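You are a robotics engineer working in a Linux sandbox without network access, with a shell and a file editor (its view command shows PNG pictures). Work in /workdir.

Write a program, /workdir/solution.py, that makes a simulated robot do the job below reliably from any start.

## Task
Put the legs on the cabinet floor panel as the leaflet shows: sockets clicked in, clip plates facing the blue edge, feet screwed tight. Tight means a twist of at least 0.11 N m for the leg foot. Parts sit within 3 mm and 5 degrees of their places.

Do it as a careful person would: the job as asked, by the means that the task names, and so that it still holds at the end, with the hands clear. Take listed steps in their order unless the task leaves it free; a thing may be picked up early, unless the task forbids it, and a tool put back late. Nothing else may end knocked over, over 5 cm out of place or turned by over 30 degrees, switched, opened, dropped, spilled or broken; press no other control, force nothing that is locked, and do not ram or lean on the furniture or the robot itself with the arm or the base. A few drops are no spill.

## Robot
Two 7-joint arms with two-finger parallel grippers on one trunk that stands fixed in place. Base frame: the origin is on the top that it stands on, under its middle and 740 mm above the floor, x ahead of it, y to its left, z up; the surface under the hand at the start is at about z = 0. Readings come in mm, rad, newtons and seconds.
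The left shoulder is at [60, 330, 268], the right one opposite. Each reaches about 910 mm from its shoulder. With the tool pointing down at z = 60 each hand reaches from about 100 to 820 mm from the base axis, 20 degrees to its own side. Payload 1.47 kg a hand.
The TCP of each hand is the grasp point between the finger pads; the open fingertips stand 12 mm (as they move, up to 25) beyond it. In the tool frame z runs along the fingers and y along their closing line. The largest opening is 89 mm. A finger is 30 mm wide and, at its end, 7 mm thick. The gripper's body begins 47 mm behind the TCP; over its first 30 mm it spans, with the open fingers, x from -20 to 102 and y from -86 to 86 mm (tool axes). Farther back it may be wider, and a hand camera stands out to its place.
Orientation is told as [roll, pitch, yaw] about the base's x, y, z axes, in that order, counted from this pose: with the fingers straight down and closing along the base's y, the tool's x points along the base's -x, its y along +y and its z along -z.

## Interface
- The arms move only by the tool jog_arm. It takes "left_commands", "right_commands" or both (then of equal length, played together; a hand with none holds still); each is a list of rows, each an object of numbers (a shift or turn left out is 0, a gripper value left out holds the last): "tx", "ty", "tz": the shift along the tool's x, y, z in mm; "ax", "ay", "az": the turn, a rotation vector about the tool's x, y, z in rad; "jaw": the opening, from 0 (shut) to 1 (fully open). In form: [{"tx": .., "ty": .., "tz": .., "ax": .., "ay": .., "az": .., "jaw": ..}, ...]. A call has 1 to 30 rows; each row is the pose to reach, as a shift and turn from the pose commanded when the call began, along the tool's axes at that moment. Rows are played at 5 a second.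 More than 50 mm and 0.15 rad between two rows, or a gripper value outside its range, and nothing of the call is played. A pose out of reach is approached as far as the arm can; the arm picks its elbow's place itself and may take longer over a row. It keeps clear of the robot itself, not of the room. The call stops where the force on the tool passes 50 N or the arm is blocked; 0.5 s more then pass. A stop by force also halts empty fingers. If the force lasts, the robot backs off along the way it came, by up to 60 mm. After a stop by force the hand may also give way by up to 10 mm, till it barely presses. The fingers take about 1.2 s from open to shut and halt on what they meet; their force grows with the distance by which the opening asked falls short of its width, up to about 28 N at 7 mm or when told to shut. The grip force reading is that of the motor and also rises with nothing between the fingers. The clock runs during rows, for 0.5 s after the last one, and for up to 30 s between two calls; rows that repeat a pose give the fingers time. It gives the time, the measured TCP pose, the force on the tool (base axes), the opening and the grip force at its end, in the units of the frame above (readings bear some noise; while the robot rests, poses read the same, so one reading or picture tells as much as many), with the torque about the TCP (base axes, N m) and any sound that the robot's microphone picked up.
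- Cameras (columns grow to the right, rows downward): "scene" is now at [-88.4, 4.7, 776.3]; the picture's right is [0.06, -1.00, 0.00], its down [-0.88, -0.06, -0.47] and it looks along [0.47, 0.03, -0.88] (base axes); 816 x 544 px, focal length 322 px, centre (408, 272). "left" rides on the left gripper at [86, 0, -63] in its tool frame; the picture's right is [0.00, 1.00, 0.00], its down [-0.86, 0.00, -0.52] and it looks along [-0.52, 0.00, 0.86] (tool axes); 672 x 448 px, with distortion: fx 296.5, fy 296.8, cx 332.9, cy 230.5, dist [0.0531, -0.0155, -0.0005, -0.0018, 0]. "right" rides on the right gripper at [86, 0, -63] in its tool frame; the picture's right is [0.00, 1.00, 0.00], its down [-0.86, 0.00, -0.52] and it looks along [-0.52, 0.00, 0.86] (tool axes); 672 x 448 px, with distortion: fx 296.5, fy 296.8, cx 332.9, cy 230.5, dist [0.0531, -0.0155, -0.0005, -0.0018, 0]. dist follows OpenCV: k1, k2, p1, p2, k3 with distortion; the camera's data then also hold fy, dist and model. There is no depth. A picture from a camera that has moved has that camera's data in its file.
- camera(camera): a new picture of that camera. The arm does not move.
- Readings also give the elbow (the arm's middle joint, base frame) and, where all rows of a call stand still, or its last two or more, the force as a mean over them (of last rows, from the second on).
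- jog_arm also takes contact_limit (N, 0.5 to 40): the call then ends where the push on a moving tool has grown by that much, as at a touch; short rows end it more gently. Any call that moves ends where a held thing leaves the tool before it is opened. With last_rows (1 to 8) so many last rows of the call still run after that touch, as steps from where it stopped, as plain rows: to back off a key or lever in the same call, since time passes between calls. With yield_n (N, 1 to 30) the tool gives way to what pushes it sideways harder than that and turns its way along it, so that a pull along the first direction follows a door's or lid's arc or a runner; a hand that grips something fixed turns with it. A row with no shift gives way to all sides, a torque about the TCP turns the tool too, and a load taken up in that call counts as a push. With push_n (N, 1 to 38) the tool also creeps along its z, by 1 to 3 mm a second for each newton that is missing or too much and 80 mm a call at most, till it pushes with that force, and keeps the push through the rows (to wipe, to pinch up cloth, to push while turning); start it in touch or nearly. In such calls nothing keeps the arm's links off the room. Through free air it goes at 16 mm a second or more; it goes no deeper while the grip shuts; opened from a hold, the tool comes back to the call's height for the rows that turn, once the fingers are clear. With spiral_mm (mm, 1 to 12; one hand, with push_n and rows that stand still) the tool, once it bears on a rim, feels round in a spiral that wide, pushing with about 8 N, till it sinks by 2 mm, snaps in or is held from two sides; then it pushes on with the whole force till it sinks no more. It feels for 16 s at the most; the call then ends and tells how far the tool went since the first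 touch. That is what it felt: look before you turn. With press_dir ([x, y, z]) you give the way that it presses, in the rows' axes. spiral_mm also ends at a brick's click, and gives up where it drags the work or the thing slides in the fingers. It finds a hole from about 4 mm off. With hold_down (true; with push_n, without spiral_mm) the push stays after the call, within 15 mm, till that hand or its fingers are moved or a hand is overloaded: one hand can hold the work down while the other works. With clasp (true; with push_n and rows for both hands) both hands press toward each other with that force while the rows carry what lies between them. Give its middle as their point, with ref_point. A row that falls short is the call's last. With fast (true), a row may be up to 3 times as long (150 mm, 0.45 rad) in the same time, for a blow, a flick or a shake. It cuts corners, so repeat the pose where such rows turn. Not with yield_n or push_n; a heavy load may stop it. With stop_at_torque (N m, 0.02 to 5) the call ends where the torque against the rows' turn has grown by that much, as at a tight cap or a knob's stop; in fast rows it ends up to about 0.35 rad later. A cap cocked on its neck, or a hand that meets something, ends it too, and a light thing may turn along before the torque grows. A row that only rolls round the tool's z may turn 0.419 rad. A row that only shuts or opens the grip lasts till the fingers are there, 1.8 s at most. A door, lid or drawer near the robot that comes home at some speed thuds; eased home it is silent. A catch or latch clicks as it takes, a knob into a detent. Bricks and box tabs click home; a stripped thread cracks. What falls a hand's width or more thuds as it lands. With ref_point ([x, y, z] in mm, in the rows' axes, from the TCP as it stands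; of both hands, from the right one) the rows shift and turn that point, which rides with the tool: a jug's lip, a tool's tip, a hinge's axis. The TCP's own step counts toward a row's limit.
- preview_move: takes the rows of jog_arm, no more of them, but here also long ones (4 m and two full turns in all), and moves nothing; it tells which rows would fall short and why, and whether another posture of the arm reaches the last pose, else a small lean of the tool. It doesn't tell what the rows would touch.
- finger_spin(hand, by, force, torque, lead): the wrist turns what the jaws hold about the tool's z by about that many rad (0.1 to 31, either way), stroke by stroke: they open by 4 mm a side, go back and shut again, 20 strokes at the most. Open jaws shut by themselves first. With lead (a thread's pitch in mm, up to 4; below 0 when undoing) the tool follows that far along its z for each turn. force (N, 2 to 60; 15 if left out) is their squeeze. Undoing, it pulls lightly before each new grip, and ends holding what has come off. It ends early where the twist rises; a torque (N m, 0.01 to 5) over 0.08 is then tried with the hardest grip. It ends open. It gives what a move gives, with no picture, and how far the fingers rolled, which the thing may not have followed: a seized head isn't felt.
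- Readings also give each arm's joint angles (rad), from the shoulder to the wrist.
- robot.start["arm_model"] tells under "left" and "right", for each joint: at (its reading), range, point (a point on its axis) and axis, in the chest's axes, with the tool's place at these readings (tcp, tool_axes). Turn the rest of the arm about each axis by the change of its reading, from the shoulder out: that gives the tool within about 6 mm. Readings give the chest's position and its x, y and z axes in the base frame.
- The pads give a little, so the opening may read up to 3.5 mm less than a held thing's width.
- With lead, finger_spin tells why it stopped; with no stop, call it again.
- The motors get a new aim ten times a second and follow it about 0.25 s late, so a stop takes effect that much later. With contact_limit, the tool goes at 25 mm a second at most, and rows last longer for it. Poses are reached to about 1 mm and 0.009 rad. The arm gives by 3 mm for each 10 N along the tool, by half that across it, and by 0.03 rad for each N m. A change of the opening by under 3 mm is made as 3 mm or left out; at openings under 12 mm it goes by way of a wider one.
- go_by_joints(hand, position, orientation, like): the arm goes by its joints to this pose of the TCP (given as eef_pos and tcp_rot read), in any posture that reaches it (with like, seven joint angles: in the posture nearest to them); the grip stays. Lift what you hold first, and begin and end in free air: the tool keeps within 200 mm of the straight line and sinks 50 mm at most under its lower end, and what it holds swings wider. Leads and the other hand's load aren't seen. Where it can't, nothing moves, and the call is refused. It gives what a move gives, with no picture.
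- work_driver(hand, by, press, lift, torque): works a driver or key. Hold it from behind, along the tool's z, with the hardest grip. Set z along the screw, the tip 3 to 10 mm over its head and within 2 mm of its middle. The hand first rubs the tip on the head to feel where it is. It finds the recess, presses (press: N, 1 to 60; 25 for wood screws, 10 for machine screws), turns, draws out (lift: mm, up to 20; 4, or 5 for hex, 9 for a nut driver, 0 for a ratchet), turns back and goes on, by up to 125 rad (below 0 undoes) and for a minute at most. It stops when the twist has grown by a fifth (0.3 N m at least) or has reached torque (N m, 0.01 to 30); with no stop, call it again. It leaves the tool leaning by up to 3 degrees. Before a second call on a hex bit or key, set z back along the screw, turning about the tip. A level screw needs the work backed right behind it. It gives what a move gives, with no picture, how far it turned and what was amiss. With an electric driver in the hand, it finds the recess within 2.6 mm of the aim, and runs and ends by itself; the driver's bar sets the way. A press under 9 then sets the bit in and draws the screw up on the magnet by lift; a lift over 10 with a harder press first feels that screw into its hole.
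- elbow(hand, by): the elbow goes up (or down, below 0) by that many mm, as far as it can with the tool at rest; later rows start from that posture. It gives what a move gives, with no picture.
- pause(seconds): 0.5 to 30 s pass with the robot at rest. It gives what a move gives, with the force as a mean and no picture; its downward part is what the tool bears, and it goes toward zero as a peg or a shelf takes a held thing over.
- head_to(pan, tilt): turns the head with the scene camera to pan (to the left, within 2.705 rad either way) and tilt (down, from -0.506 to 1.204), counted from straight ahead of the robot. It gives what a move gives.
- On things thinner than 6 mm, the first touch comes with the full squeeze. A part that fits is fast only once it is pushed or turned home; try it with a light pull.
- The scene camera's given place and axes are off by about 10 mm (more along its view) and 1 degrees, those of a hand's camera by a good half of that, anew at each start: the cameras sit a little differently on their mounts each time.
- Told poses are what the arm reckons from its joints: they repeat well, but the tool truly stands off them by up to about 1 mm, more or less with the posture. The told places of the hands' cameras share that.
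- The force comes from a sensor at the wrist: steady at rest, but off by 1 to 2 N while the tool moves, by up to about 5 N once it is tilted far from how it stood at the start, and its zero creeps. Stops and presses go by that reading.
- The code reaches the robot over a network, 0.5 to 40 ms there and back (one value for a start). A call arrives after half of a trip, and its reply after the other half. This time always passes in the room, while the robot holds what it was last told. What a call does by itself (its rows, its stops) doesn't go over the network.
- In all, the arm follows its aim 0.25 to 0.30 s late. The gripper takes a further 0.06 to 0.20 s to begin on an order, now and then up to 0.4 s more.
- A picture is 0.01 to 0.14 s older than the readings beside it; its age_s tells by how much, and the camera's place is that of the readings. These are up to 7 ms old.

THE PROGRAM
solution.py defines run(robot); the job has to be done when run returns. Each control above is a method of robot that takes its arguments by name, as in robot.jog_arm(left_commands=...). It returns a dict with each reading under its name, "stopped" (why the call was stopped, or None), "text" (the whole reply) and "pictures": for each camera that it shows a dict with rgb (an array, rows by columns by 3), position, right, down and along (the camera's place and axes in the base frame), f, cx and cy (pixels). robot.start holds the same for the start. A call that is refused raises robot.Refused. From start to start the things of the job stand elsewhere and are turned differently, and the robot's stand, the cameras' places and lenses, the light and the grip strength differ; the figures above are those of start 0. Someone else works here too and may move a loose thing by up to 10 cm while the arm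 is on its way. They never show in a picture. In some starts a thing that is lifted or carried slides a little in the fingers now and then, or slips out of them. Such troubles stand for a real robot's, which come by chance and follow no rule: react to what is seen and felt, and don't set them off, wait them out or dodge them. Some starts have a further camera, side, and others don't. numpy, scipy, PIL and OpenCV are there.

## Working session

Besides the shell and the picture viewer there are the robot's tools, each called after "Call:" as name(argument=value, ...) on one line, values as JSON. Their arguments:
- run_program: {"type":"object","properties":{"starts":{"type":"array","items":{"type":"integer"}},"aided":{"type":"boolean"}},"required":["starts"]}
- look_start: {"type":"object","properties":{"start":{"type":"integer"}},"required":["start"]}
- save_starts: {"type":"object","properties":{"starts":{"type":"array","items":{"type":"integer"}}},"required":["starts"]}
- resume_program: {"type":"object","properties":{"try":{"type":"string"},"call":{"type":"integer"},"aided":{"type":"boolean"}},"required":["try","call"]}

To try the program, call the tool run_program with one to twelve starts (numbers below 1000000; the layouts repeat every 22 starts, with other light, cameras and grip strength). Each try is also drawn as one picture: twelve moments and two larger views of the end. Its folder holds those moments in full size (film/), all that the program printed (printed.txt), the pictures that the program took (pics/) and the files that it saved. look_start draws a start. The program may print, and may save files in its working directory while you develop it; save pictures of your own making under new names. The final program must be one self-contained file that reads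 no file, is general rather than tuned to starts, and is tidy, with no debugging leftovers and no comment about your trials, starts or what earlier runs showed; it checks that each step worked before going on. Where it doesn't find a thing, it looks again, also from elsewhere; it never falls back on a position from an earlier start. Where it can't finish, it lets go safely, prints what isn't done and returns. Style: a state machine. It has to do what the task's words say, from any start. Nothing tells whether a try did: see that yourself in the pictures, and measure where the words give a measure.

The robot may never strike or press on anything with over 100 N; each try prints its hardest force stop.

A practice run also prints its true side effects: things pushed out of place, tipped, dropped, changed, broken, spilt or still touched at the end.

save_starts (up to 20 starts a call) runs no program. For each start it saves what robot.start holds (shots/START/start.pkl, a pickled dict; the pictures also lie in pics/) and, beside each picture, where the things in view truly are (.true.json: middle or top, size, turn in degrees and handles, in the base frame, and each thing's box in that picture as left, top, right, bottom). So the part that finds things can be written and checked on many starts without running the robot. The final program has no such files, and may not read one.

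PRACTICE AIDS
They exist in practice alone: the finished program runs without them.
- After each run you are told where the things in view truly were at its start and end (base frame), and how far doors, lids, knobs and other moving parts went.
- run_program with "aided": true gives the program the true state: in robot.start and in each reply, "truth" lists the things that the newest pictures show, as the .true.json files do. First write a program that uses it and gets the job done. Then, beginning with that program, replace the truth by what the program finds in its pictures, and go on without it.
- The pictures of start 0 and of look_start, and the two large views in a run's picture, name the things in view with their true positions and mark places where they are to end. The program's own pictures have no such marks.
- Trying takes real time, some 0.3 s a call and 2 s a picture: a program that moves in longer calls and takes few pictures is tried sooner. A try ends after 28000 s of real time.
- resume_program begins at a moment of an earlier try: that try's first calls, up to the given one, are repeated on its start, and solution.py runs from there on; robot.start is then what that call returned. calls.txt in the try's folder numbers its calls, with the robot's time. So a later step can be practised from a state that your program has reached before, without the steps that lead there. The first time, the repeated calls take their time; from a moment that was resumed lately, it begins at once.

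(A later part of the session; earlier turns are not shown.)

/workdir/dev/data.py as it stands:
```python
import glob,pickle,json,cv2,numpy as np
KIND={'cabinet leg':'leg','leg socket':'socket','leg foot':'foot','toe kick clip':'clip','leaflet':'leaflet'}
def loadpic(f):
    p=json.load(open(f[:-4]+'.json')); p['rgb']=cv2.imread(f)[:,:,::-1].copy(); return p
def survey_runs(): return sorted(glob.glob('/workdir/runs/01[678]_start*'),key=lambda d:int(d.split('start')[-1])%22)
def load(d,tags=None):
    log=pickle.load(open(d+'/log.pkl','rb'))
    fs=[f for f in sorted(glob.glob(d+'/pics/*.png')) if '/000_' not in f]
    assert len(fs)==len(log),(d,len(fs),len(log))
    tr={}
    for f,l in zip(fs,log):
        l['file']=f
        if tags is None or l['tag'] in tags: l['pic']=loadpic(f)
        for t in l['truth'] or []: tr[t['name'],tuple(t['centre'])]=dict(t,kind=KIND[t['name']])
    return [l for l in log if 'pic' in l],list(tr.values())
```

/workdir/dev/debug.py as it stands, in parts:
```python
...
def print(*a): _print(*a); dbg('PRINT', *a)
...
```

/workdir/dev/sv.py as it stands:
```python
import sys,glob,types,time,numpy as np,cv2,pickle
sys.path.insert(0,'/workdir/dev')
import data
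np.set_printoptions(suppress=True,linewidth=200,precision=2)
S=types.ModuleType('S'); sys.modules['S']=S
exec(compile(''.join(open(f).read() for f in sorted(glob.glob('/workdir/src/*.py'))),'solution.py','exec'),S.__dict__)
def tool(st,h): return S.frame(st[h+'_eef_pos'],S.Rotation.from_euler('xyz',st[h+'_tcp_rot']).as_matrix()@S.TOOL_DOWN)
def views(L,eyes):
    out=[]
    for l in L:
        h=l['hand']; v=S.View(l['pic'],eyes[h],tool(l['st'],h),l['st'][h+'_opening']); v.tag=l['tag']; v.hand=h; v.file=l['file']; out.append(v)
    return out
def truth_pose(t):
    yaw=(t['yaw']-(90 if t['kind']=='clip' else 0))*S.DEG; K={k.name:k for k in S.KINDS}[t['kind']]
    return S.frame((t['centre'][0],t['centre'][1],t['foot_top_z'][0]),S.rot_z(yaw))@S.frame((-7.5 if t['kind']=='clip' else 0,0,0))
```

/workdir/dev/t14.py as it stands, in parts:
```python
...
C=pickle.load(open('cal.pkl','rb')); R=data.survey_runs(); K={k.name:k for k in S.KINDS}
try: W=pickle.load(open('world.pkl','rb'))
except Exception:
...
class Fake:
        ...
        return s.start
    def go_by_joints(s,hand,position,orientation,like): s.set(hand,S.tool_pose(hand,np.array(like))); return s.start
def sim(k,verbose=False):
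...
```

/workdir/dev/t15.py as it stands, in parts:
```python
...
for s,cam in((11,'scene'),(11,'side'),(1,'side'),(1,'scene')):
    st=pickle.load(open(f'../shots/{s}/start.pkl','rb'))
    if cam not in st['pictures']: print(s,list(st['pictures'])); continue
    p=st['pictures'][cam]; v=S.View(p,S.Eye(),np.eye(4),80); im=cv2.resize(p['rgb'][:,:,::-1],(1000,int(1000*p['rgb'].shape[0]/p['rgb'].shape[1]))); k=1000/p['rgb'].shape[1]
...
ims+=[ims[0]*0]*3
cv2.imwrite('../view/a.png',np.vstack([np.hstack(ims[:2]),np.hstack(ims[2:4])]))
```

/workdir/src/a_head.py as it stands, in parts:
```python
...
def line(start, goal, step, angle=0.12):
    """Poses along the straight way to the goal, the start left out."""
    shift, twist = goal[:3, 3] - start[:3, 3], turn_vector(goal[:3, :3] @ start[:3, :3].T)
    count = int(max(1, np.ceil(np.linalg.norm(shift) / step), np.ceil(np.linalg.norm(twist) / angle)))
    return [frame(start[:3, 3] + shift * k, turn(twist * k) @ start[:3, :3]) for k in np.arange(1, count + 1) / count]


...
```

View /workdir/view/a.png

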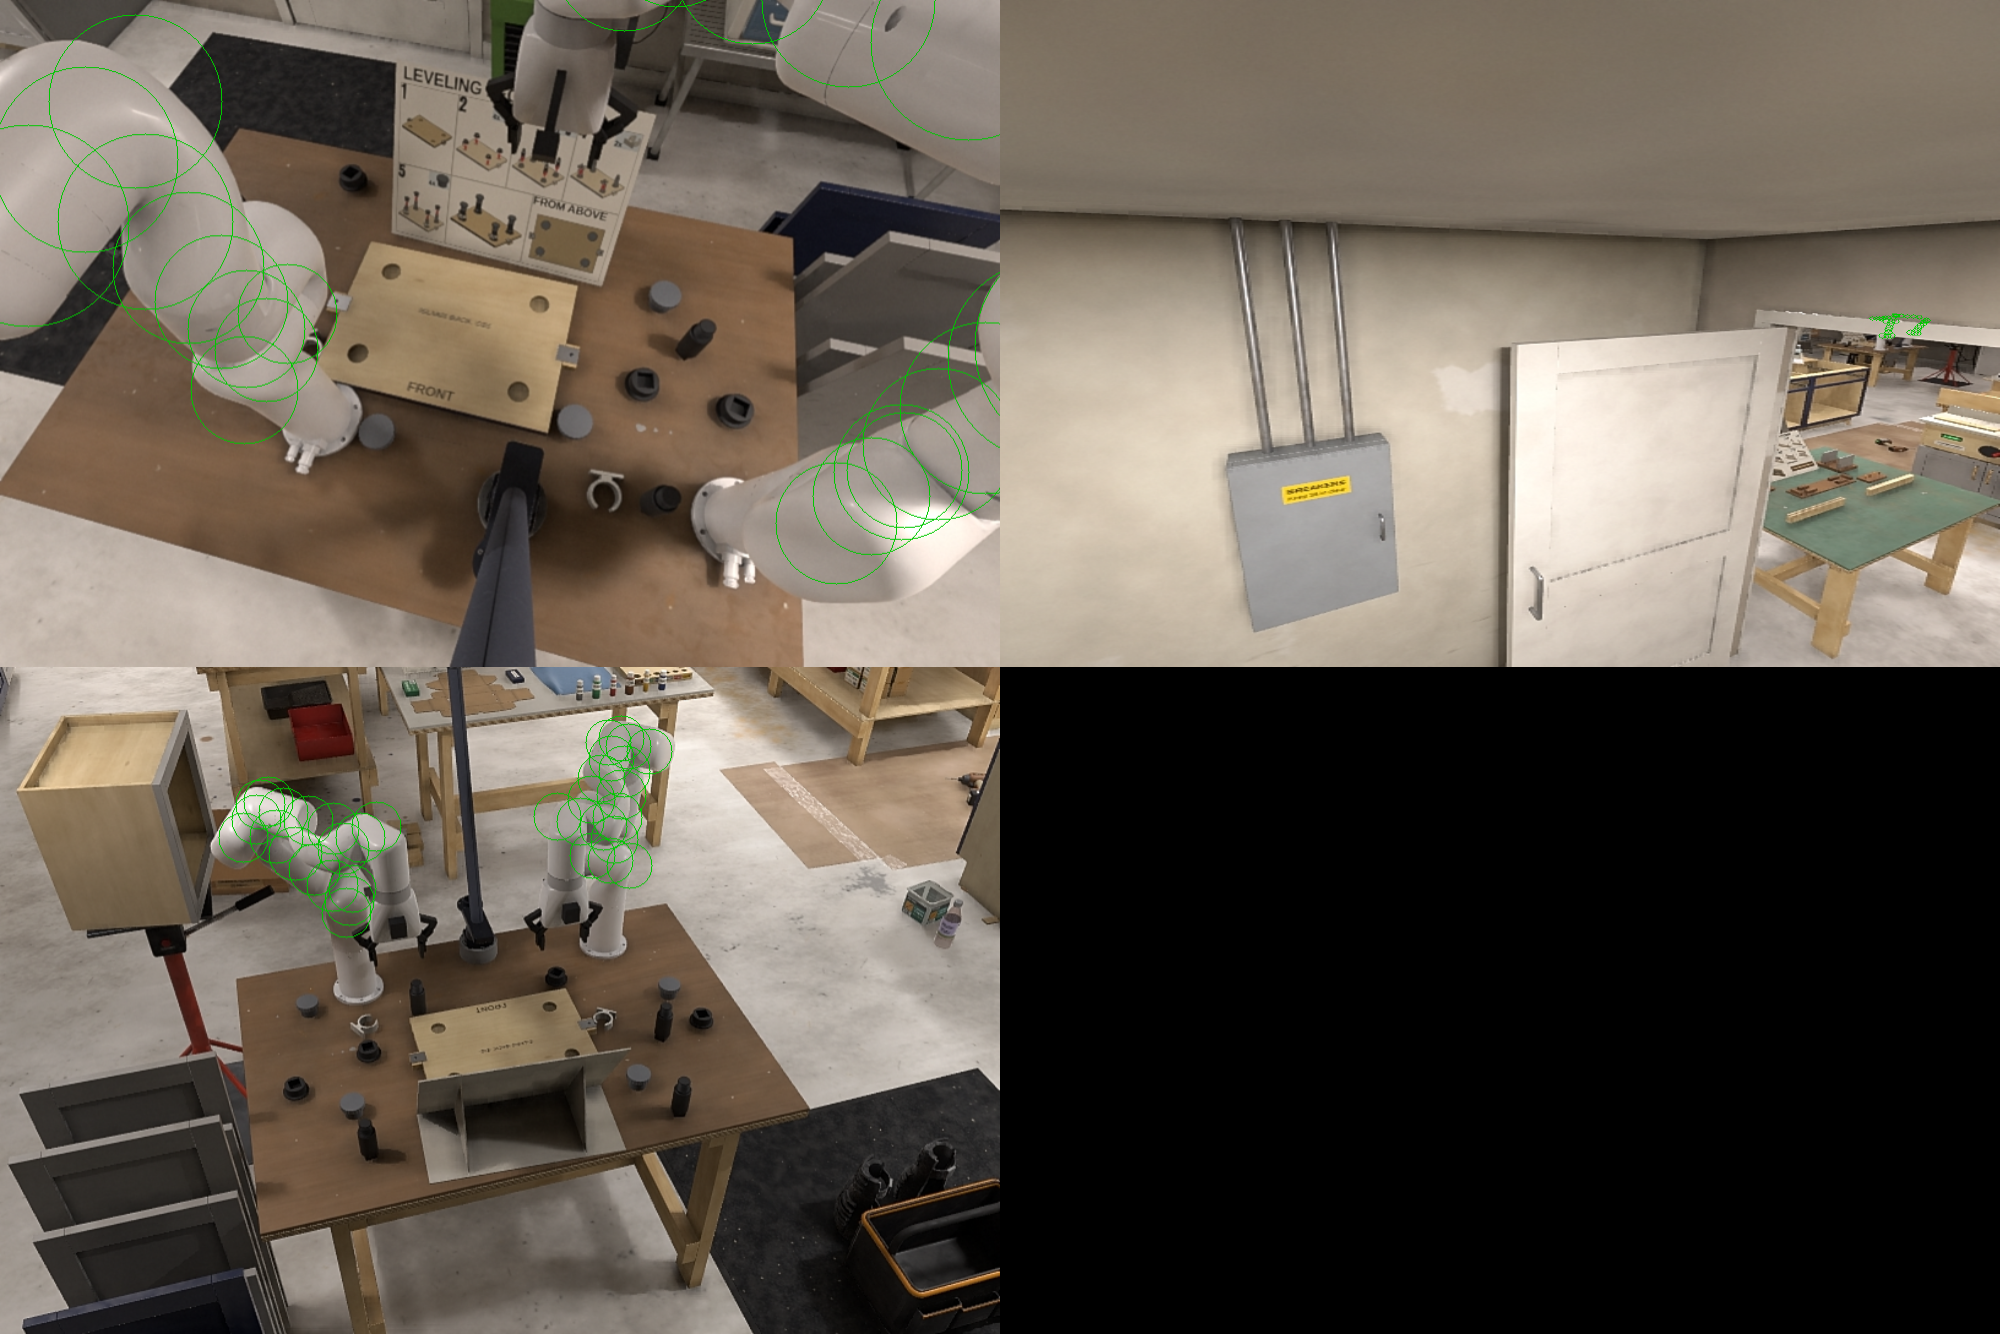

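```bash
cd /workdir/dev; cat > t16.py <<'E'
from sv import *
W=pickle.load(open('world.pkl','rb')); ims=[]
for s in range(40):
    st=pickle.load(open(f'../shots/{s}/start.pkl','rb'))
    if 'side' not in st['pictures']: continue
    p=st['pictures']['side']; print(s,np.round(p['position']),p['rgb'].shape,end='; ')
    im=cv2.resize(p['rgb'][:,:,::-1],(400,267),interpolation=3); cv2.putText(im,str(s),(5,20),0,.7,(0,0,255),2); ims.append(im)
while len(ims)%5: ims.append(ims[0]*0)
cv2.imwrite('../view/a.png',np.vstack([np.hstack(ims[i:i+5]) for i in range(0,len(ims),5)]))
E
python3 t16.py
```

```text
1 [-3457.  7733.  1554.] (592, 592, 3); 12 [1732. -469. 1579.] (592, 592, 3); 
```

View /workdir/view/a.png

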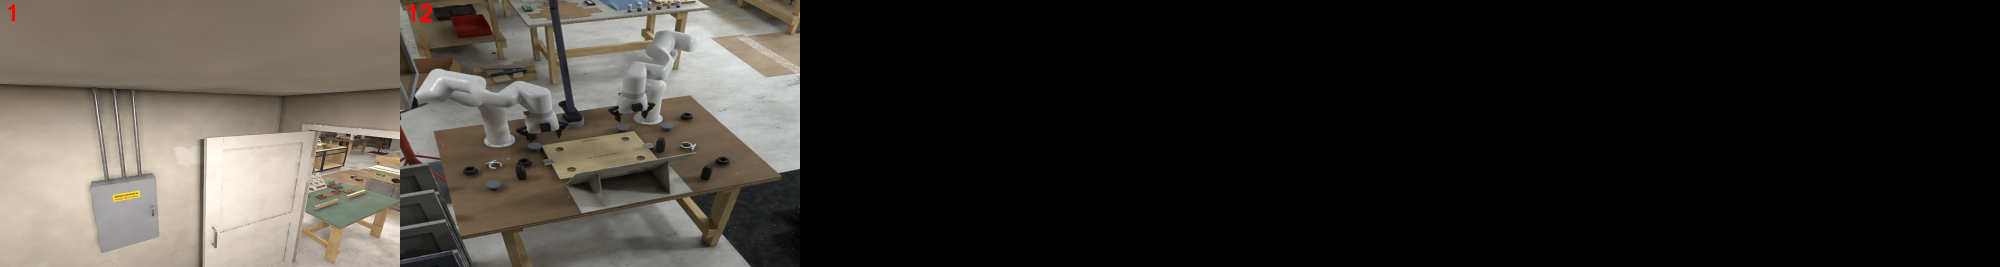

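```bash
cd /workdir/dev; python3 - <<'E'
from sv import *
print([(s,np.round(pickle.load(open(f'../shots/{s}/start.pkl','rb'))['pictures']['scene']['position']).astype(int).tolist()) for s in range(40) if pickle.load(open(f'../shots/{s}/start.pkl','rb'))['pictures']['scene']['position'][0]>100])
def crop(f,x,y,w,h,s=3):
    im=cv2.imread(f)[y:y+h,x:x+w]; im=cv2.resize(im,None,fx=s,fy=s,interpolation=cv2.INTER_CUBIC)
    for u in range((x+19)//20*20,x+w,20): cv2.putText(im,str(u),((u-x)*s,12),0,.35,(0,0,255)); cv2.line(im,((u-x)*s,0),((u-x)*s,4),(0,0,255))
    for v in range((y+19)//20*20,y+h,20): cv2.putText(im,str(v),(5,(v-y)*s+4),0,.35,(0,0,255)); cv2.line(im,(0,(v-y)*s),(4,(v-y)*s),(0,0,255))
    return im
R=data.survey_runs(); L,T=data.load(R[11]); f=[l['file'] for l in L if l['hand']=='right' and l['tag'] in('park','vert100')]; print(f, cv2.imread('../runs/016_start1/pics/000_scene.png').shape)
cv2.imwrite('../view/a.png',np.hstack([crop('../runs/016_start1/pics/000_scene.png',0,0,240,280),crop('../runs/016_start1/pics/060_right.png',472,168,200,280),crop(f[1],472,168,200,280)]))
E
```

```text
[(1, [1874, -450, 1547])]
['/workdir/runs/016_start11/pics/047_right.png', '/workdir/runs/016_start11/pics/060_right.png'] (544, 816, 3)
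```

View /workdir/view/a.png

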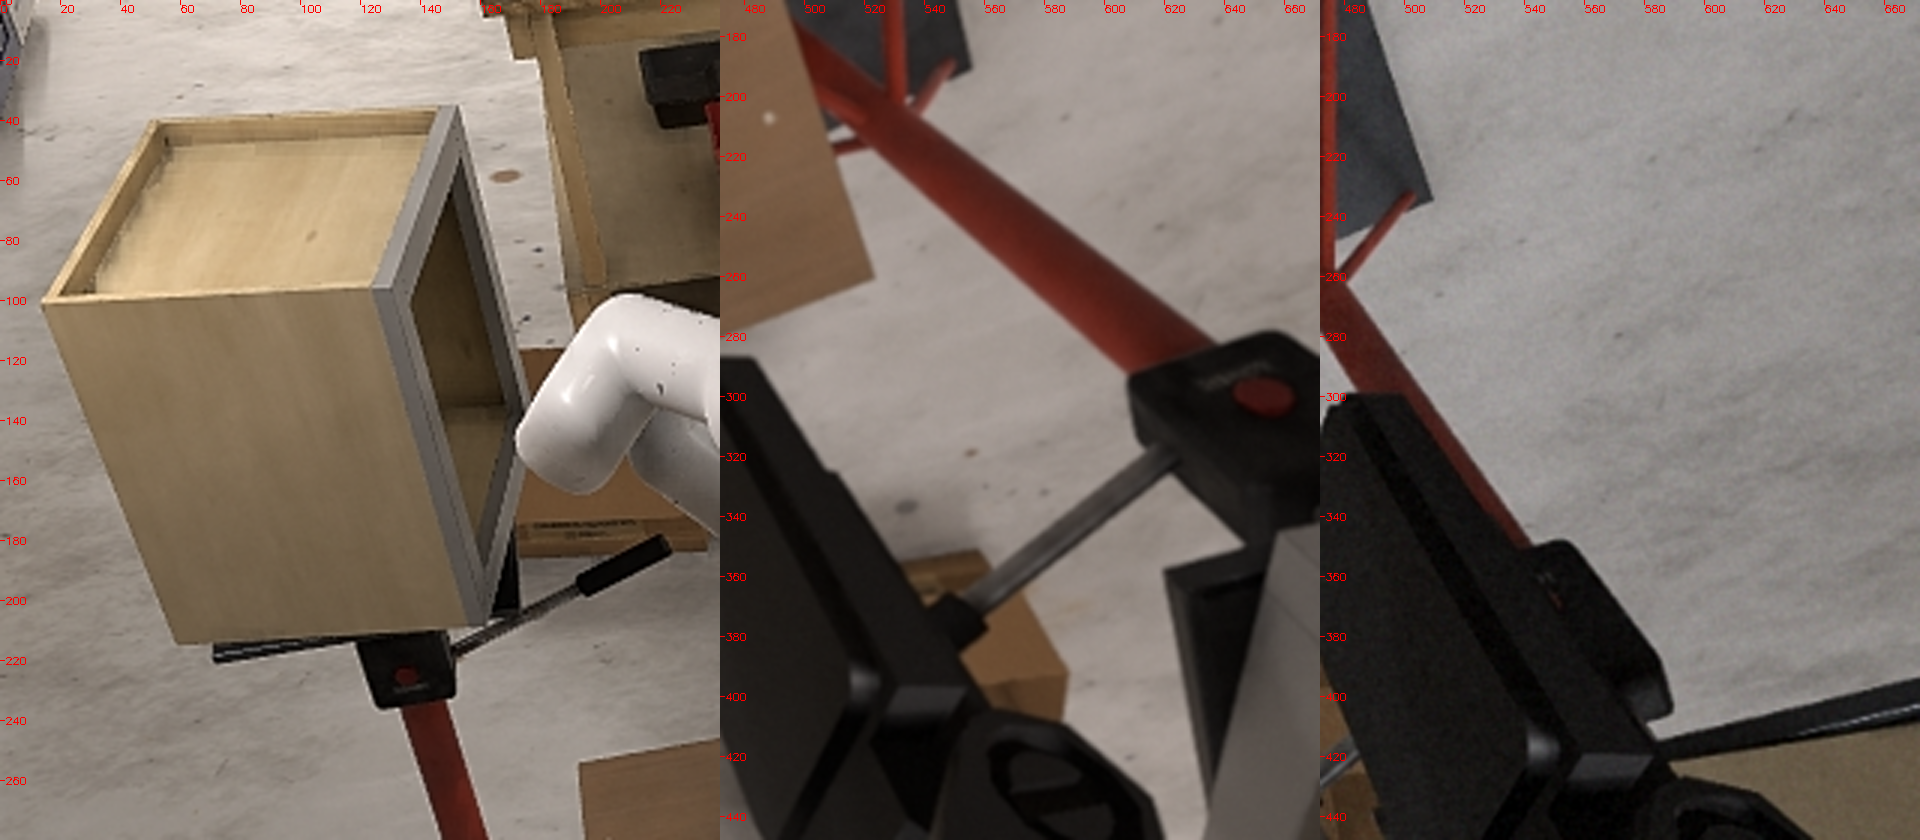

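```bash
cd /workdir; ls; wc -l src/*.py; cat build.sh; cat src/a_head.py src/b_things.py
```

```text
__pycache__
build.sh
dev
pics
runs
shots
solution.py
src
start0
view
  134 src/a_head.py
   83 src/b_things.py
  122 src/c_view.py
  122 src/d_panel.py
  129 src/e_find.py
  108 src/f_room.py
  105 src/g_body.py
  171 src/h_arm.py
  107 src/i_plan.py
  346 src/j_job.py
 1427 total
#!/bin/sh
cd /workdir; cat src/*.py > solution.py; [ "$1" = final ] || cat dev/debug.py >> solution.py; python3 -m py_compile solution.py && wc -l solution.py
"""Fit the levelling legs to the cabinet floor panel.

The hand cameras find the panel, calibrate themselves on it and find the loose parts. A state
machine then takes the parts in the leaflet's order (sockets, legs, clips, feet): it looks at a
part closely, picks it, measures how it lies in the fingers, sets it in by feel and checks the
result. Lengths are in mm, angles in rad, poses are 4 x 4 matrices in the base frame.
"""
from dataclasses import dataclass, field

import cv2
import numpy as np
from scipy.ndimage import map_coordinates
from scipy.optimize import least_squares
from scipy.spatial import ConvexHull
from scipy.spatial.transform import Rotation

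# ------------------------------------------------------------------------------------ geometry

HANDS = ("left", "right")
UP = np.array([0.0, 0.0, 1.0])
TOOL_DOWN = np.diag([-1.0, 1.0, -1.0])
QUARTER = np.pi / 2
DEG = np.pi / 180


def rot_y(angle):
    c, s = np.cos(angle), np.sin(angle)
    return np.array([[c, 0, s], [0, 1.0, 0], [-s, 0, c]])


def rot_z(angle):
    c, s = np.cos(angle), np.sin(angle)
    return np.array([[c, -s, 0], [s, c, 0], [0, 0, 1.0]])


def turn(vector):
    return cv2.Rodrigues(np.asarray(vector, float))[0]


def turn_vector(axes):
    return Rotation.from_matrix(axes).as_rotvec()


def frame(place=(0, 0, 0), axes=np.eye(3)):
    pose = np.eye(4)
    pose[:3, :3], pose[:3, 3] = axes, place
    return pose


def inverse(pose):
    return frame(-pose[:3, :3].T @ pose[:3, 3], pose[:3, :3].T)


def apply(pose, points):
    return np.asarray(points, float) @ pose[:3, :3].T + pose[:3, 3]


def shifted(pose, offset):
    return frame(pose[:3, 3] + offset, pose[:3, :3])


def heading(vector):
    return np.arctan2(vector[1], vector[0])


def yaw_of(pose):
    return heading(pose[:3, 0])


def tilt_of(pose):
    return np.arccos(np.clip(pose[2, 2], -1, 1))


def wrap(angle, period=2 * np.pi):
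    return (angle + period / 2) % period - period / 2


def unit(vector):
    return vector / np.maximum(np.linalg.norm(vector, axis=-1, keepdims=True), 1e-9)


def flat_distance(a, b):
    return np.hypot(a[0] - b[0], a[1] - b[1])


def line(start, goal, step, angle=0.12):
    """Poses along the straight way to the goal, the start left out."""
    shift, twist = goal[:3, 3] - start[:3, 3], turn_vector(goal[:3, :3] @ start[:3, :3].T)
    count = int(max(1, np.ceil(np.linalg.norm(shift) / step), np.ceil(np.linalg.norm(twist) / angle)))
    return [frame(start[:3, 3] + shift * k, turn(twist * k) @ start[:3, :3]) for k in np.arange(1, count + 1) / count]


def circle(radius, height, count=40):
    angles = np.linspace(0, 2 * np.pi, count, endpoint=False)
    return np.stack([radius * np.cos(angles), radius * np.sin(angles), np.full(count, height)], 1)


def rings(*profile):
    """Corners of a convex solid of revolution, given as (radius, height) pairs."""
    return np.vstack([circle(radius, height) for radius, height in profile])


def block(xs, ys, zs):
    return np.array([[x, y, z] for x in xs for y in ys for z in zs], float)


def studs(*profile):
    """A few points on each of these (radius, height) circles."""
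    return np.vstack([circle(radius, height, 10) for radius, height in profile])


def ring_sectors(inner, outer, height, span, count):
    """Convex pieces of a C-shaped ring whose gap faces -x."""
    angles = np.linspace(-span, span, count + 1)
    return [np.array([[r * np.cos(a), r * np.sin(a), z] for a in pair for r in (inner, outer) for z in (0, height)])
            for pair in zip(angles, angles[1:])]


class Solid:
    """A convex obstacle."""

    def __init__(self, corners):
        self.planes = np.unique(ConvexHull(corners).equations.round(3), axis=0)
        self.low, self.high = corners.min(0), corners.max(0)

    def gaps(self, points):
        """Distances of the points from it, never told too large."""
        gaps = np.linalg.norm(np.maximum(np.maximum(self.low - points, points - self.high), 0), axis=-1)
        near = gaps < 90
        outside = (points[near] @ self.planes[:, :3].T + self.planes[:, 3]).max(-1, initial=-np.inf)
        gaps[near] = np.where(gaps[near] > 0, np.maximum(outside, gaps[near]), outside)
        return gaps


# ---------------------------------------------------------------------------------- the things

PANEL_HALF = np.array([140.0, 200.0])
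PANEL_TOP = 19.0
HOLE_RADIUS = 17.3
# Panel frame: x runs from the blue edge to the back. The two front holes come first.
HOLES = np.array([[-85.0, 140.0], [-85.0, -140.0], [85.0, 140.0], [85.0, -140.0]])
CLAMPS = [block((-22, 22), (side * 190, side * 231), (0, 28)) for side in (1, -1)]
LEAFLET = np.vstack([block((-96.5, 96.5), (-210, 210), (0,)), block((38, 42), (-210, 210), (265,))])


@dataclass(eq=False)
class Kind:
    """A sort of part. Its frame has the origin in the middle of its underside."""
    name: str
    count: int
    height: float
    darkness: float       # how much darker than wood it is; below 0 it is lighter
    pieces: list          # convex pieces of its shape
    inner: np.ndarray     # points that lie just inside it
    marks: np.ndarray     # points at which it is surely dark, or surely light
    width: float          # where it is gripped
    tips: float           # height of the fingertips in the grip
    rim: float            # height of its underside where it meets the rim of its place
    seat: float           # height of its underside in its place

    def __post_init__(self):
        self.solid = Solid(np.vstack(self.pieces))


SOCKET = Kind("socket", 4, 35, 0.5,
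              [rings((17.2, 0), (17.2, 10.5)), rings((28.9, 10.5), (28.9, 15.5)), rings((22.9, 15.5), (22.9, 35))],
              studs((14, 2), (26, 13), (20, 33)), studs((7, 35)), width=46, tips=18.5, rim=19, seat=8.5)
LEG = Kind("leg", 4, 105, 0.5,
           [block((-12.5, 12.5), (-12.5, 12.5), (0, 18)), rings((18.8, 18), (18.8, 78), (16, 81)),
            rings((14, 81), (14, 102), (12, 105))],
           studs((10, 3), (16, 22), (16, 50), (16, 76), (11, 102)), studs((14, 30), (14, 70)),
           width=38, tips=51, rim=43.5, seat=26)
CLIP_TOP = np.vstack([circle(22, 19, 24)[np.r_[0:10, 15:24]], block((33,), np.linspace(-22, 22, 9), (19,))])
CLIP = Kind("clip", 2, 20, -0.25,
            ring_sectors(19.9, 24.1, 20, 150 * DEG, 14) + [block((22, 31), (-8, 8), (0, 20)), block((30.5, 35), (-25, 25), (0, 20))],
            CLIP_TOP, CLIP_TOP, width=48, tips=13, rim=106, seat=43.5)
FOOT = Kind("foot", 4, 38, 0.0, [rings((20, 0), (20, 26)), rings((27, 26), (27, 37), (26.5, 38))],
            studs((16, 3), (24, 28), (24, 37)), studs((18, 38), (8, 38)), width=53, tips=21, rim=131, seat=106)
KINDS = (SOCKET, LEG, CLIP, FOOT)


@dataclass(eq=False)
class Part:
    kind: Kind
    pose: np.ndarray
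    score: float = 1.0        # how well its outline agreed with the picture
    seen_from: float = 0.0    # distance of the camera that measured it
    hole: int = None          # where it is fitted, or None while it is loose

    def pieces(self):
        return [apply(self.pose, piece) for piece in self.kind.pieces]

    def middle(self):
        return apply(self.pose, UP * self.kind.height / 2)

    def gaps(self, points):
        return self.kind.solid.gaps(apply(inverse(self.pose), points))


def finger_reach(opening):
    """How far the fingertips stand beyond the TCP."""
    return np.sqrt(55.0 ** 2 - (opening / 2 - 8.9) ** 2) - 30.0


def finger_pieces(opening):
    """Convex pieces of the fingers and their links, in the tool frame."""
    pad, tip = opening / 2, finger_reach(opening)
    elbow_y, elbow_z = 56 + 0.35 * opening, tip - 73 - 0.08 * opening
    pieces = []
    for side in (1, -1):
        pieces.append(block((-15, 15), (side * pad, side * (pad + 7)), (tip - 10, tip)))
        pieces.append(block((-16, 16), (side * pad, side * (pad + 15)), (tip - 45, tip - 9)))
        pieces.append(np.vstack([block((-17, 17), (side * pad, side * (pad + 19)), (tip - 40,)),
                                 block((-17, 17), (side * max(pad - 16, 0), side * elbow_y), (elbow_z,))]))
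    return pieces
```

```bash
cd /workdir; cat src/c_view.py src/d_panel.py
```

```text
# ------------------------------------------------------------------------------------ pictures

@dataclass
class Eye:
    """What has been learnt about one hand camera."""
    mount: np.ndarray = field(default_factory=lambda: np.zeros(6))   # shift and turn from the told place
    gain: np.ndarray = field(default_factory=lambda: np.full(3, 1 / 150))   # brings the panel to PANEL_COLOUR


PANEL_COLOUR = np.array([1.17, 1.04, 0.82])


def ramp(values, low, high):
    return np.clip((values - low) / (high - low), 0, 1)


def sample(image, pixels, outside=0.0):
    return map_coordinates(image, [pixels[..., 1], pixels[..., 0]], order=1, cval=outside)


def paint(mask, pixels, value=1):
    """Fill the convex hull of the pixels."""
    hull = cv2.convexHull(np.round(np.clip(pixels, -4000, 4000) * 16).astype(np.int32))
    cv2.fillConvexPoly(mask, hull, value, shift=4)


class View:
    """A picture of a hand camera with its geometry and its colour classes."""

    def __init__(self, picture, eye, tool, opening):
        self.rgb, self.eye, self.tool, self.opening = picture["rgb"], eye, tool, opening
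        u, _, v = np.linalg.svd(np.array([picture["right"], picture["down"], picture["along"]]).T)
        self.told = frame(picture["position"], u @ v)
        self.focal = np.array([picture["f"], picture.get("fy", picture["f"])])
        self.middle = np.array([picture["cx"], picture["cy"]]) - 0.5
        self.lens = picture.get("dist", (0, 0, 0, 0, 0))
        self.refresh()

    def aim(self, mount):
        pose = self.told @ frame(mount[:3], turn(mount[3:6]))
        self.centre, self.axes = pose[:3, 3], pose[:3, :3]
        return self

    def refresh(self):
        """Take over the eye's present calibration."""
        self.aim(self.eye.mount)
        image = cv2.GaussianBlur(self.rgb.astype(np.float32), (0, 0), 0.6) * self.eye.gain.astype(np.float32)
        self.bright = image.mean(2)
        self.warm = image[..., 0] - image[..., 2]
        self.wood = ramp(cv2.GaussianBlur(self.warm, (0, 0), 0.6) / np.maximum(self.bright, 0.34), 0.2, 0.28)
        weight = cv2.blur(self.wood, (81, 81)) + 0.03
        tone = self.bright * weight / (cv2.blur(self.wood * np.minimum(self.bright, 0.65), (81, 81)) + 0.03 * 0.55)
        self.light = (1 - self.wood) * ramp(tone, 0.6, 0.8)
        self.dark = (1 - self.wood) * (1 - ramp(tone, 0.8, 1.05))
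        self.fingers = self.cover([apply(self.tool, piece) for piece in finger_pieces(self.opening)], 4)

    def distort(self, plane):
        k1, k2, p1, p2, k3 = self.lens
        x, y = plane[..., 0], plane[..., 1]
        rr = np.minimum(x * x + y * y, 2.6)
        scale = 1 + rr * (k1 + rr * (k2 + rr * k3))
        return np.stack([x * scale + 2 * p1 * x * y + p2 * (rr + 2 * x * x),
                         y * scale + p1 * (rr + 2 * y * y) + 2 * p2 * x * y], -1)

    def project(self, points):
        local = (points - self.centre) @ self.axes
        return self.distort(local[..., :2] / np.maximum(local[..., 2:], 1)) * self.focal + self.middle

    def on_level(self, pixels, height):
        """Where the rays of these pixels meet a level plane."""
        bent = (pixels - self.middle) / self.focal
        plane = bent.copy()
        for _ in range(5):
            plane += bent - self.distort(plane)
        rays = np.concatenate([plane, np.ones_like(plane[..., :1])], -1) @ self.axes.T
        return self.centre + rays * (height - self.centre[2]) / np.minimum(rays[..., 2:], -1e-3)

    def cover(self, pieces, margin=0):
        """Mask of the pixels that these convex pieces cover."""
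        mask = np.zeros(self.bright.shape, np.uint8)
        for piece in pieces:
            ahead = piece[(piece - self.centre) @ self.axes[:, 2] > 15]
            if len(ahead) > 2:
                paint(mask, self.project(ahead))
        return cv2.dilate(mask, np.ones((2 * margin + 1,) * 2, np.uint8)) if margin else mask

    def shows(self, pixels, hidden=None):
        """Which of the pixels lie in the picture and are not hidden."""
        rows, columns = self.bright.shape
        u, v = np.round(pixels[..., 0]).astype(int), np.round(pixels[..., 1]).astype(int)
        inside = (u >= 4) & (u < columns - 4) & (v >= 4) & (v < rows - 4)
        hidden = self.fingers if hidden is None else hidden
        return inside & (hidden[np.clip(v, 0, rows - 1), np.clip(u, 0, columns - 1)] == 0)

    def find_edges(self, image, pixels, normals, reach):
        """For each pixel, the offset along its normal at which the image rises most, and that rise."""
        steps = np.arange(-reach - 1, reach + 1.01, 0.5)
        along = np.stack([-normals[:, 1], normals[:, 0]], 1)[:, None]
        line = pixels[:, None] + normals[:, None] * steps[:, None]
        profile = sum(sample(image, line + along * k) for k in (-1, 0, 1)) / 3
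        rise, steps = profile[:, 4:] - profile[:, :-4], steps[2:-2]
        peak = (rise * (1 - 0.4 * (steps / reach) ** 2)).argmax(1)
        top = rise[np.arange(len(peak)), peak]
        weight = np.clip(rise - 0.7 * top[:, None], 0, None) * (np.abs(steps - steps[peak, None]) < 2.1)
        offsets = (weight * steps).sum(1) / np.maximum(weight.sum(1), 1e-9)
        return offsets, np.where((peak > 0) & (peak < len(steps) - 1), top, 0.0)


class Grid:
    """A square patch of the table top, cut into cells."""

    def __init__(self, middle, half, cell):
        steps = np.arange(-half, half + cell / 2, cell)
        self.cell = cell
        self.points = np.stack(np.meshgrid(middle[0] + steps, middle[1] + steps, [0.0], indexing="ij"), -1)[:, :, 0]

    def read(self, view, image, height, hidden=None):
        """The image as it lies on a level plane, and where it is seen."""
        pixels = view.project(self.points + UP * height).astype(np.float32)
        return cv2.remap(image, pixels, None, cv2.INTER_LINEAR), view.shows(pixels, hidden).astype(np.float32)


# ----------------------------------------------------------------------------------- the panel

def search_panel(views):
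    """Rough pose of the bright wooden rectangle in these views, and how well it stands out."""
    grid = Grid((350, 0), 500, 5)
    total, seen = 0, 1e-3
    for view in views:
        table = np.median(view.bright[view.wood > 0.5]) if (view.wood > 0.5).any() else 1.0
        value, shown = grid.read(view, view.wood * ramp(view.bright / min(table, 0.62), 1.0, 1.5), PANEL_TOP)
        total, seen = total + value * shown, seen + shown
    shade = ((total - 0.45 * seen) / np.maximum(seen, 1)).astype(np.float32)
    offsets = Grid((0, 0), 290, 5).points
    best = (-1.0, None)
    for yaw in np.arange(-90, 90, 2) * DEG:
        beyond = (np.abs(offsets @ rot_z(yaw))[..., :2] - PANEL_HALF).max(-1)
        inside, around = beyond < 0, (beyond > 0) & (beyond < 40)
        score = cv2.filter2D(shade, -1, inside / inside.sum() - around / around.sum(), borderType=cv2.BORDER_CONSTANT)
        cell = np.unravel_index(score.argmax(), score.shape)
        if score[cell] > best[0]:
            best = (score[cell], frame(grid.points[cell], rot_z(yaw)))
    return best[1], best[0]


def panel_outline():
    """Points on the holes' rims and the panel's edges, their normals into the wood, and which are edges."""
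    points = [circle(HOLE_RADIUS, PANEL_TOP, 32) + (*hole, 0) for hole in HOLES]
    normals = [circle(1, 0, 32)] * 4
    long_side = np.linspace(-190, 190, 36)
    short_side = np.r_[np.linspace(-132, -36, 12), np.linspace(36, 132, 12)]
    for sign in (-1, 1):
        points += [block([sign * PANEL_HALF[0]], long_side, [PANEL_TOP]), block(short_side, [sign * PANEL_HALF[1]], [PANEL_TOP])]
        normals += [np.tile([-sign, 0, 0], (36, 1)), np.tile([0, -sign, 0], (24, 1))]
    points = np.vstack(points)
    return points, np.vstack(normals), np.arange(len(points)) >= 4 * 32


PANEL_POINTS, PANEL_NORMALS, PANEL_EDGE = panel_outline()


def match_panel(view, panel, reach, hidden=None):
    """Indices of the outline points that the view shows, the pixels found for them, and their normals."""
    points, inward = apply(panel, PANEL_POINTS), PANEL_NORMALS @ panel[:3, :3].T
    pixels = view.project(points)
    along = unit(view.project(points + np.cross(UP, inward)) - pixels)
    normals = np.stack([-along[:, 1], along[:, 0]], 1)
    normals *= np.sign(((view.project(points + inward) - pixels) * normals).sum(1))[:, None]
    side_face_seen = PANEL_EDGE & (((view.centre - points) * inward).sum(1) < -10)
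    use = np.flatnonzero(view.shows(pixels, hidden) & ~side_face_seen & (np.linalg.norm(points - view.centre, axis=1) < 640))
    offsets, rise = view.find_edges(view.bright, pixels[use], normals[use], reach)
    good = rise > 0.04
    return use[good], (pixels[use] + normals[use] * offsets[:, None])[good], normals[use][good]


def calibrate(views, panel):
    """Fit the panel's pose and the cameras' mounts to the panel's outline.

    Gives the panel's pose and the share of the outline points found that agree with the fit."""
    eyes = list({id(view.eye): view.eye for view in views}.values())
    slots = [3 + 6 * [id(eye) for eye in eyes].index(id(view.eye)) for view in views]
    values = np.concatenate([panel[:2, 3], [yaw_of(panel)]] + [eye.mount for eye in eyes])
    spread = np.tile([6, 6, 6, 0.012, 0.012, 0.012], len(eyes))

    def pose_of(v):
        return frame((v[0], v[1], 0), rot_z(v[2]))

    def misses(v, matches):
        points = apply(pose_of(v), PANEL_POINTS)
        return np.concatenate([((view.aim(v[slot:slot + 6]).project(points[use]) - found) * normals).sum(1)
                               for view, slot, (use, found, normals) in zip(views, slots, matches)] + [v[3:] / spread])

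    for reach in (16, 10, 5, 3, 2.5):
        matches = [match_panel(view.aim(values[slot:slot + 6]), pose_of(values), reach) for view, slot in zip(views, slots)]
        fit = least_squares(misses, values, args=(matches,), loss="cauchy", f_scale=reach / 6, x_scale="jac", max_nfev=10)
        values = fit.x
    for index, eye in enumerate(eyes):
        eye.mount = values[3 + 6 * index:9 + 6 * index]
    panel = pose_of(values)
    spots = apply(panel, block(np.linspace(-100, 100, 12), np.linspace(-100, 100, 12), [PANEL_TOP]))
    for eye in eyes:
        colours = []
        for view in (view for view in views if view.eye is eye):
            pixels = view.aim(eye.mount).project(spots)
            u, v = np.round(pixels[view.shows(pixels)]).astype(int).T
            colours.append(view.rgb[v, u])
        if len(np.vstack(colours)) > 30:
            eye.gain = PANEL_COLOUR / np.vstack(colours).mean(0)
    for view in views:
        view.refresh()
    return panel, np.mean(np.abs(fit.fun) < 1)


def refit_panel(view, panel, near, hidden):
    """The panel's pose as this one view shows it, true above all close to the given point."""
    spread, values = np.array([1.5, 1.5, 1.0, 0.003]), np.zeros(4)

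    def pose_of(v):
        return frame(near + v[:3], rot_z(v[3])) @ frame(-near) @ panel

    def misses(v, use, found, normals):
        points = apply(pose_of(v), PANEL_POINTS[use])
        weight = 0.4 / np.hypot(1, np.linalg.norm(points - near, axis=1) / 90)
        return np.r_[((view.project(points) - found) * normals).sum(1) * weight, 0.3 * v / spread]

    for reach in (5, 2.5):
        values = least_squares(misses, values, args=match_panel(view, pose_of(values), reach, hidden),
                               loss="cauchy", f_scale=reach / 10, x_scale=spread, max_nfev=10).x
    return pose_of(values)


def face_blue_edge(views, panel):
    """The panel's pose, turned if need be so that the blue edge, with FRONT printed along it, lies at -x."""
    ink = {}
    for sign in (-1, 1):
        strip = apply(panel, block(sign * np.arange(102, 132), np.arange(-40, 40), [PANEL_TOP]))
        shares = []
        for view in views:
            pixels = view.project(strip)
            if view.shows(pixels).mean() > 0.9:
                values = sample(view.bright, pixels[view.shows(pixels)])
                shares.append(np.mean(values < 0.7 * np.percentile(values, 80)))
        ink[sign] = np.median(shares) if shares else 0.0
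    return panel if ink[-1] >= ink[1] else panel @ frame(axes=rot_z(np.pi))
```

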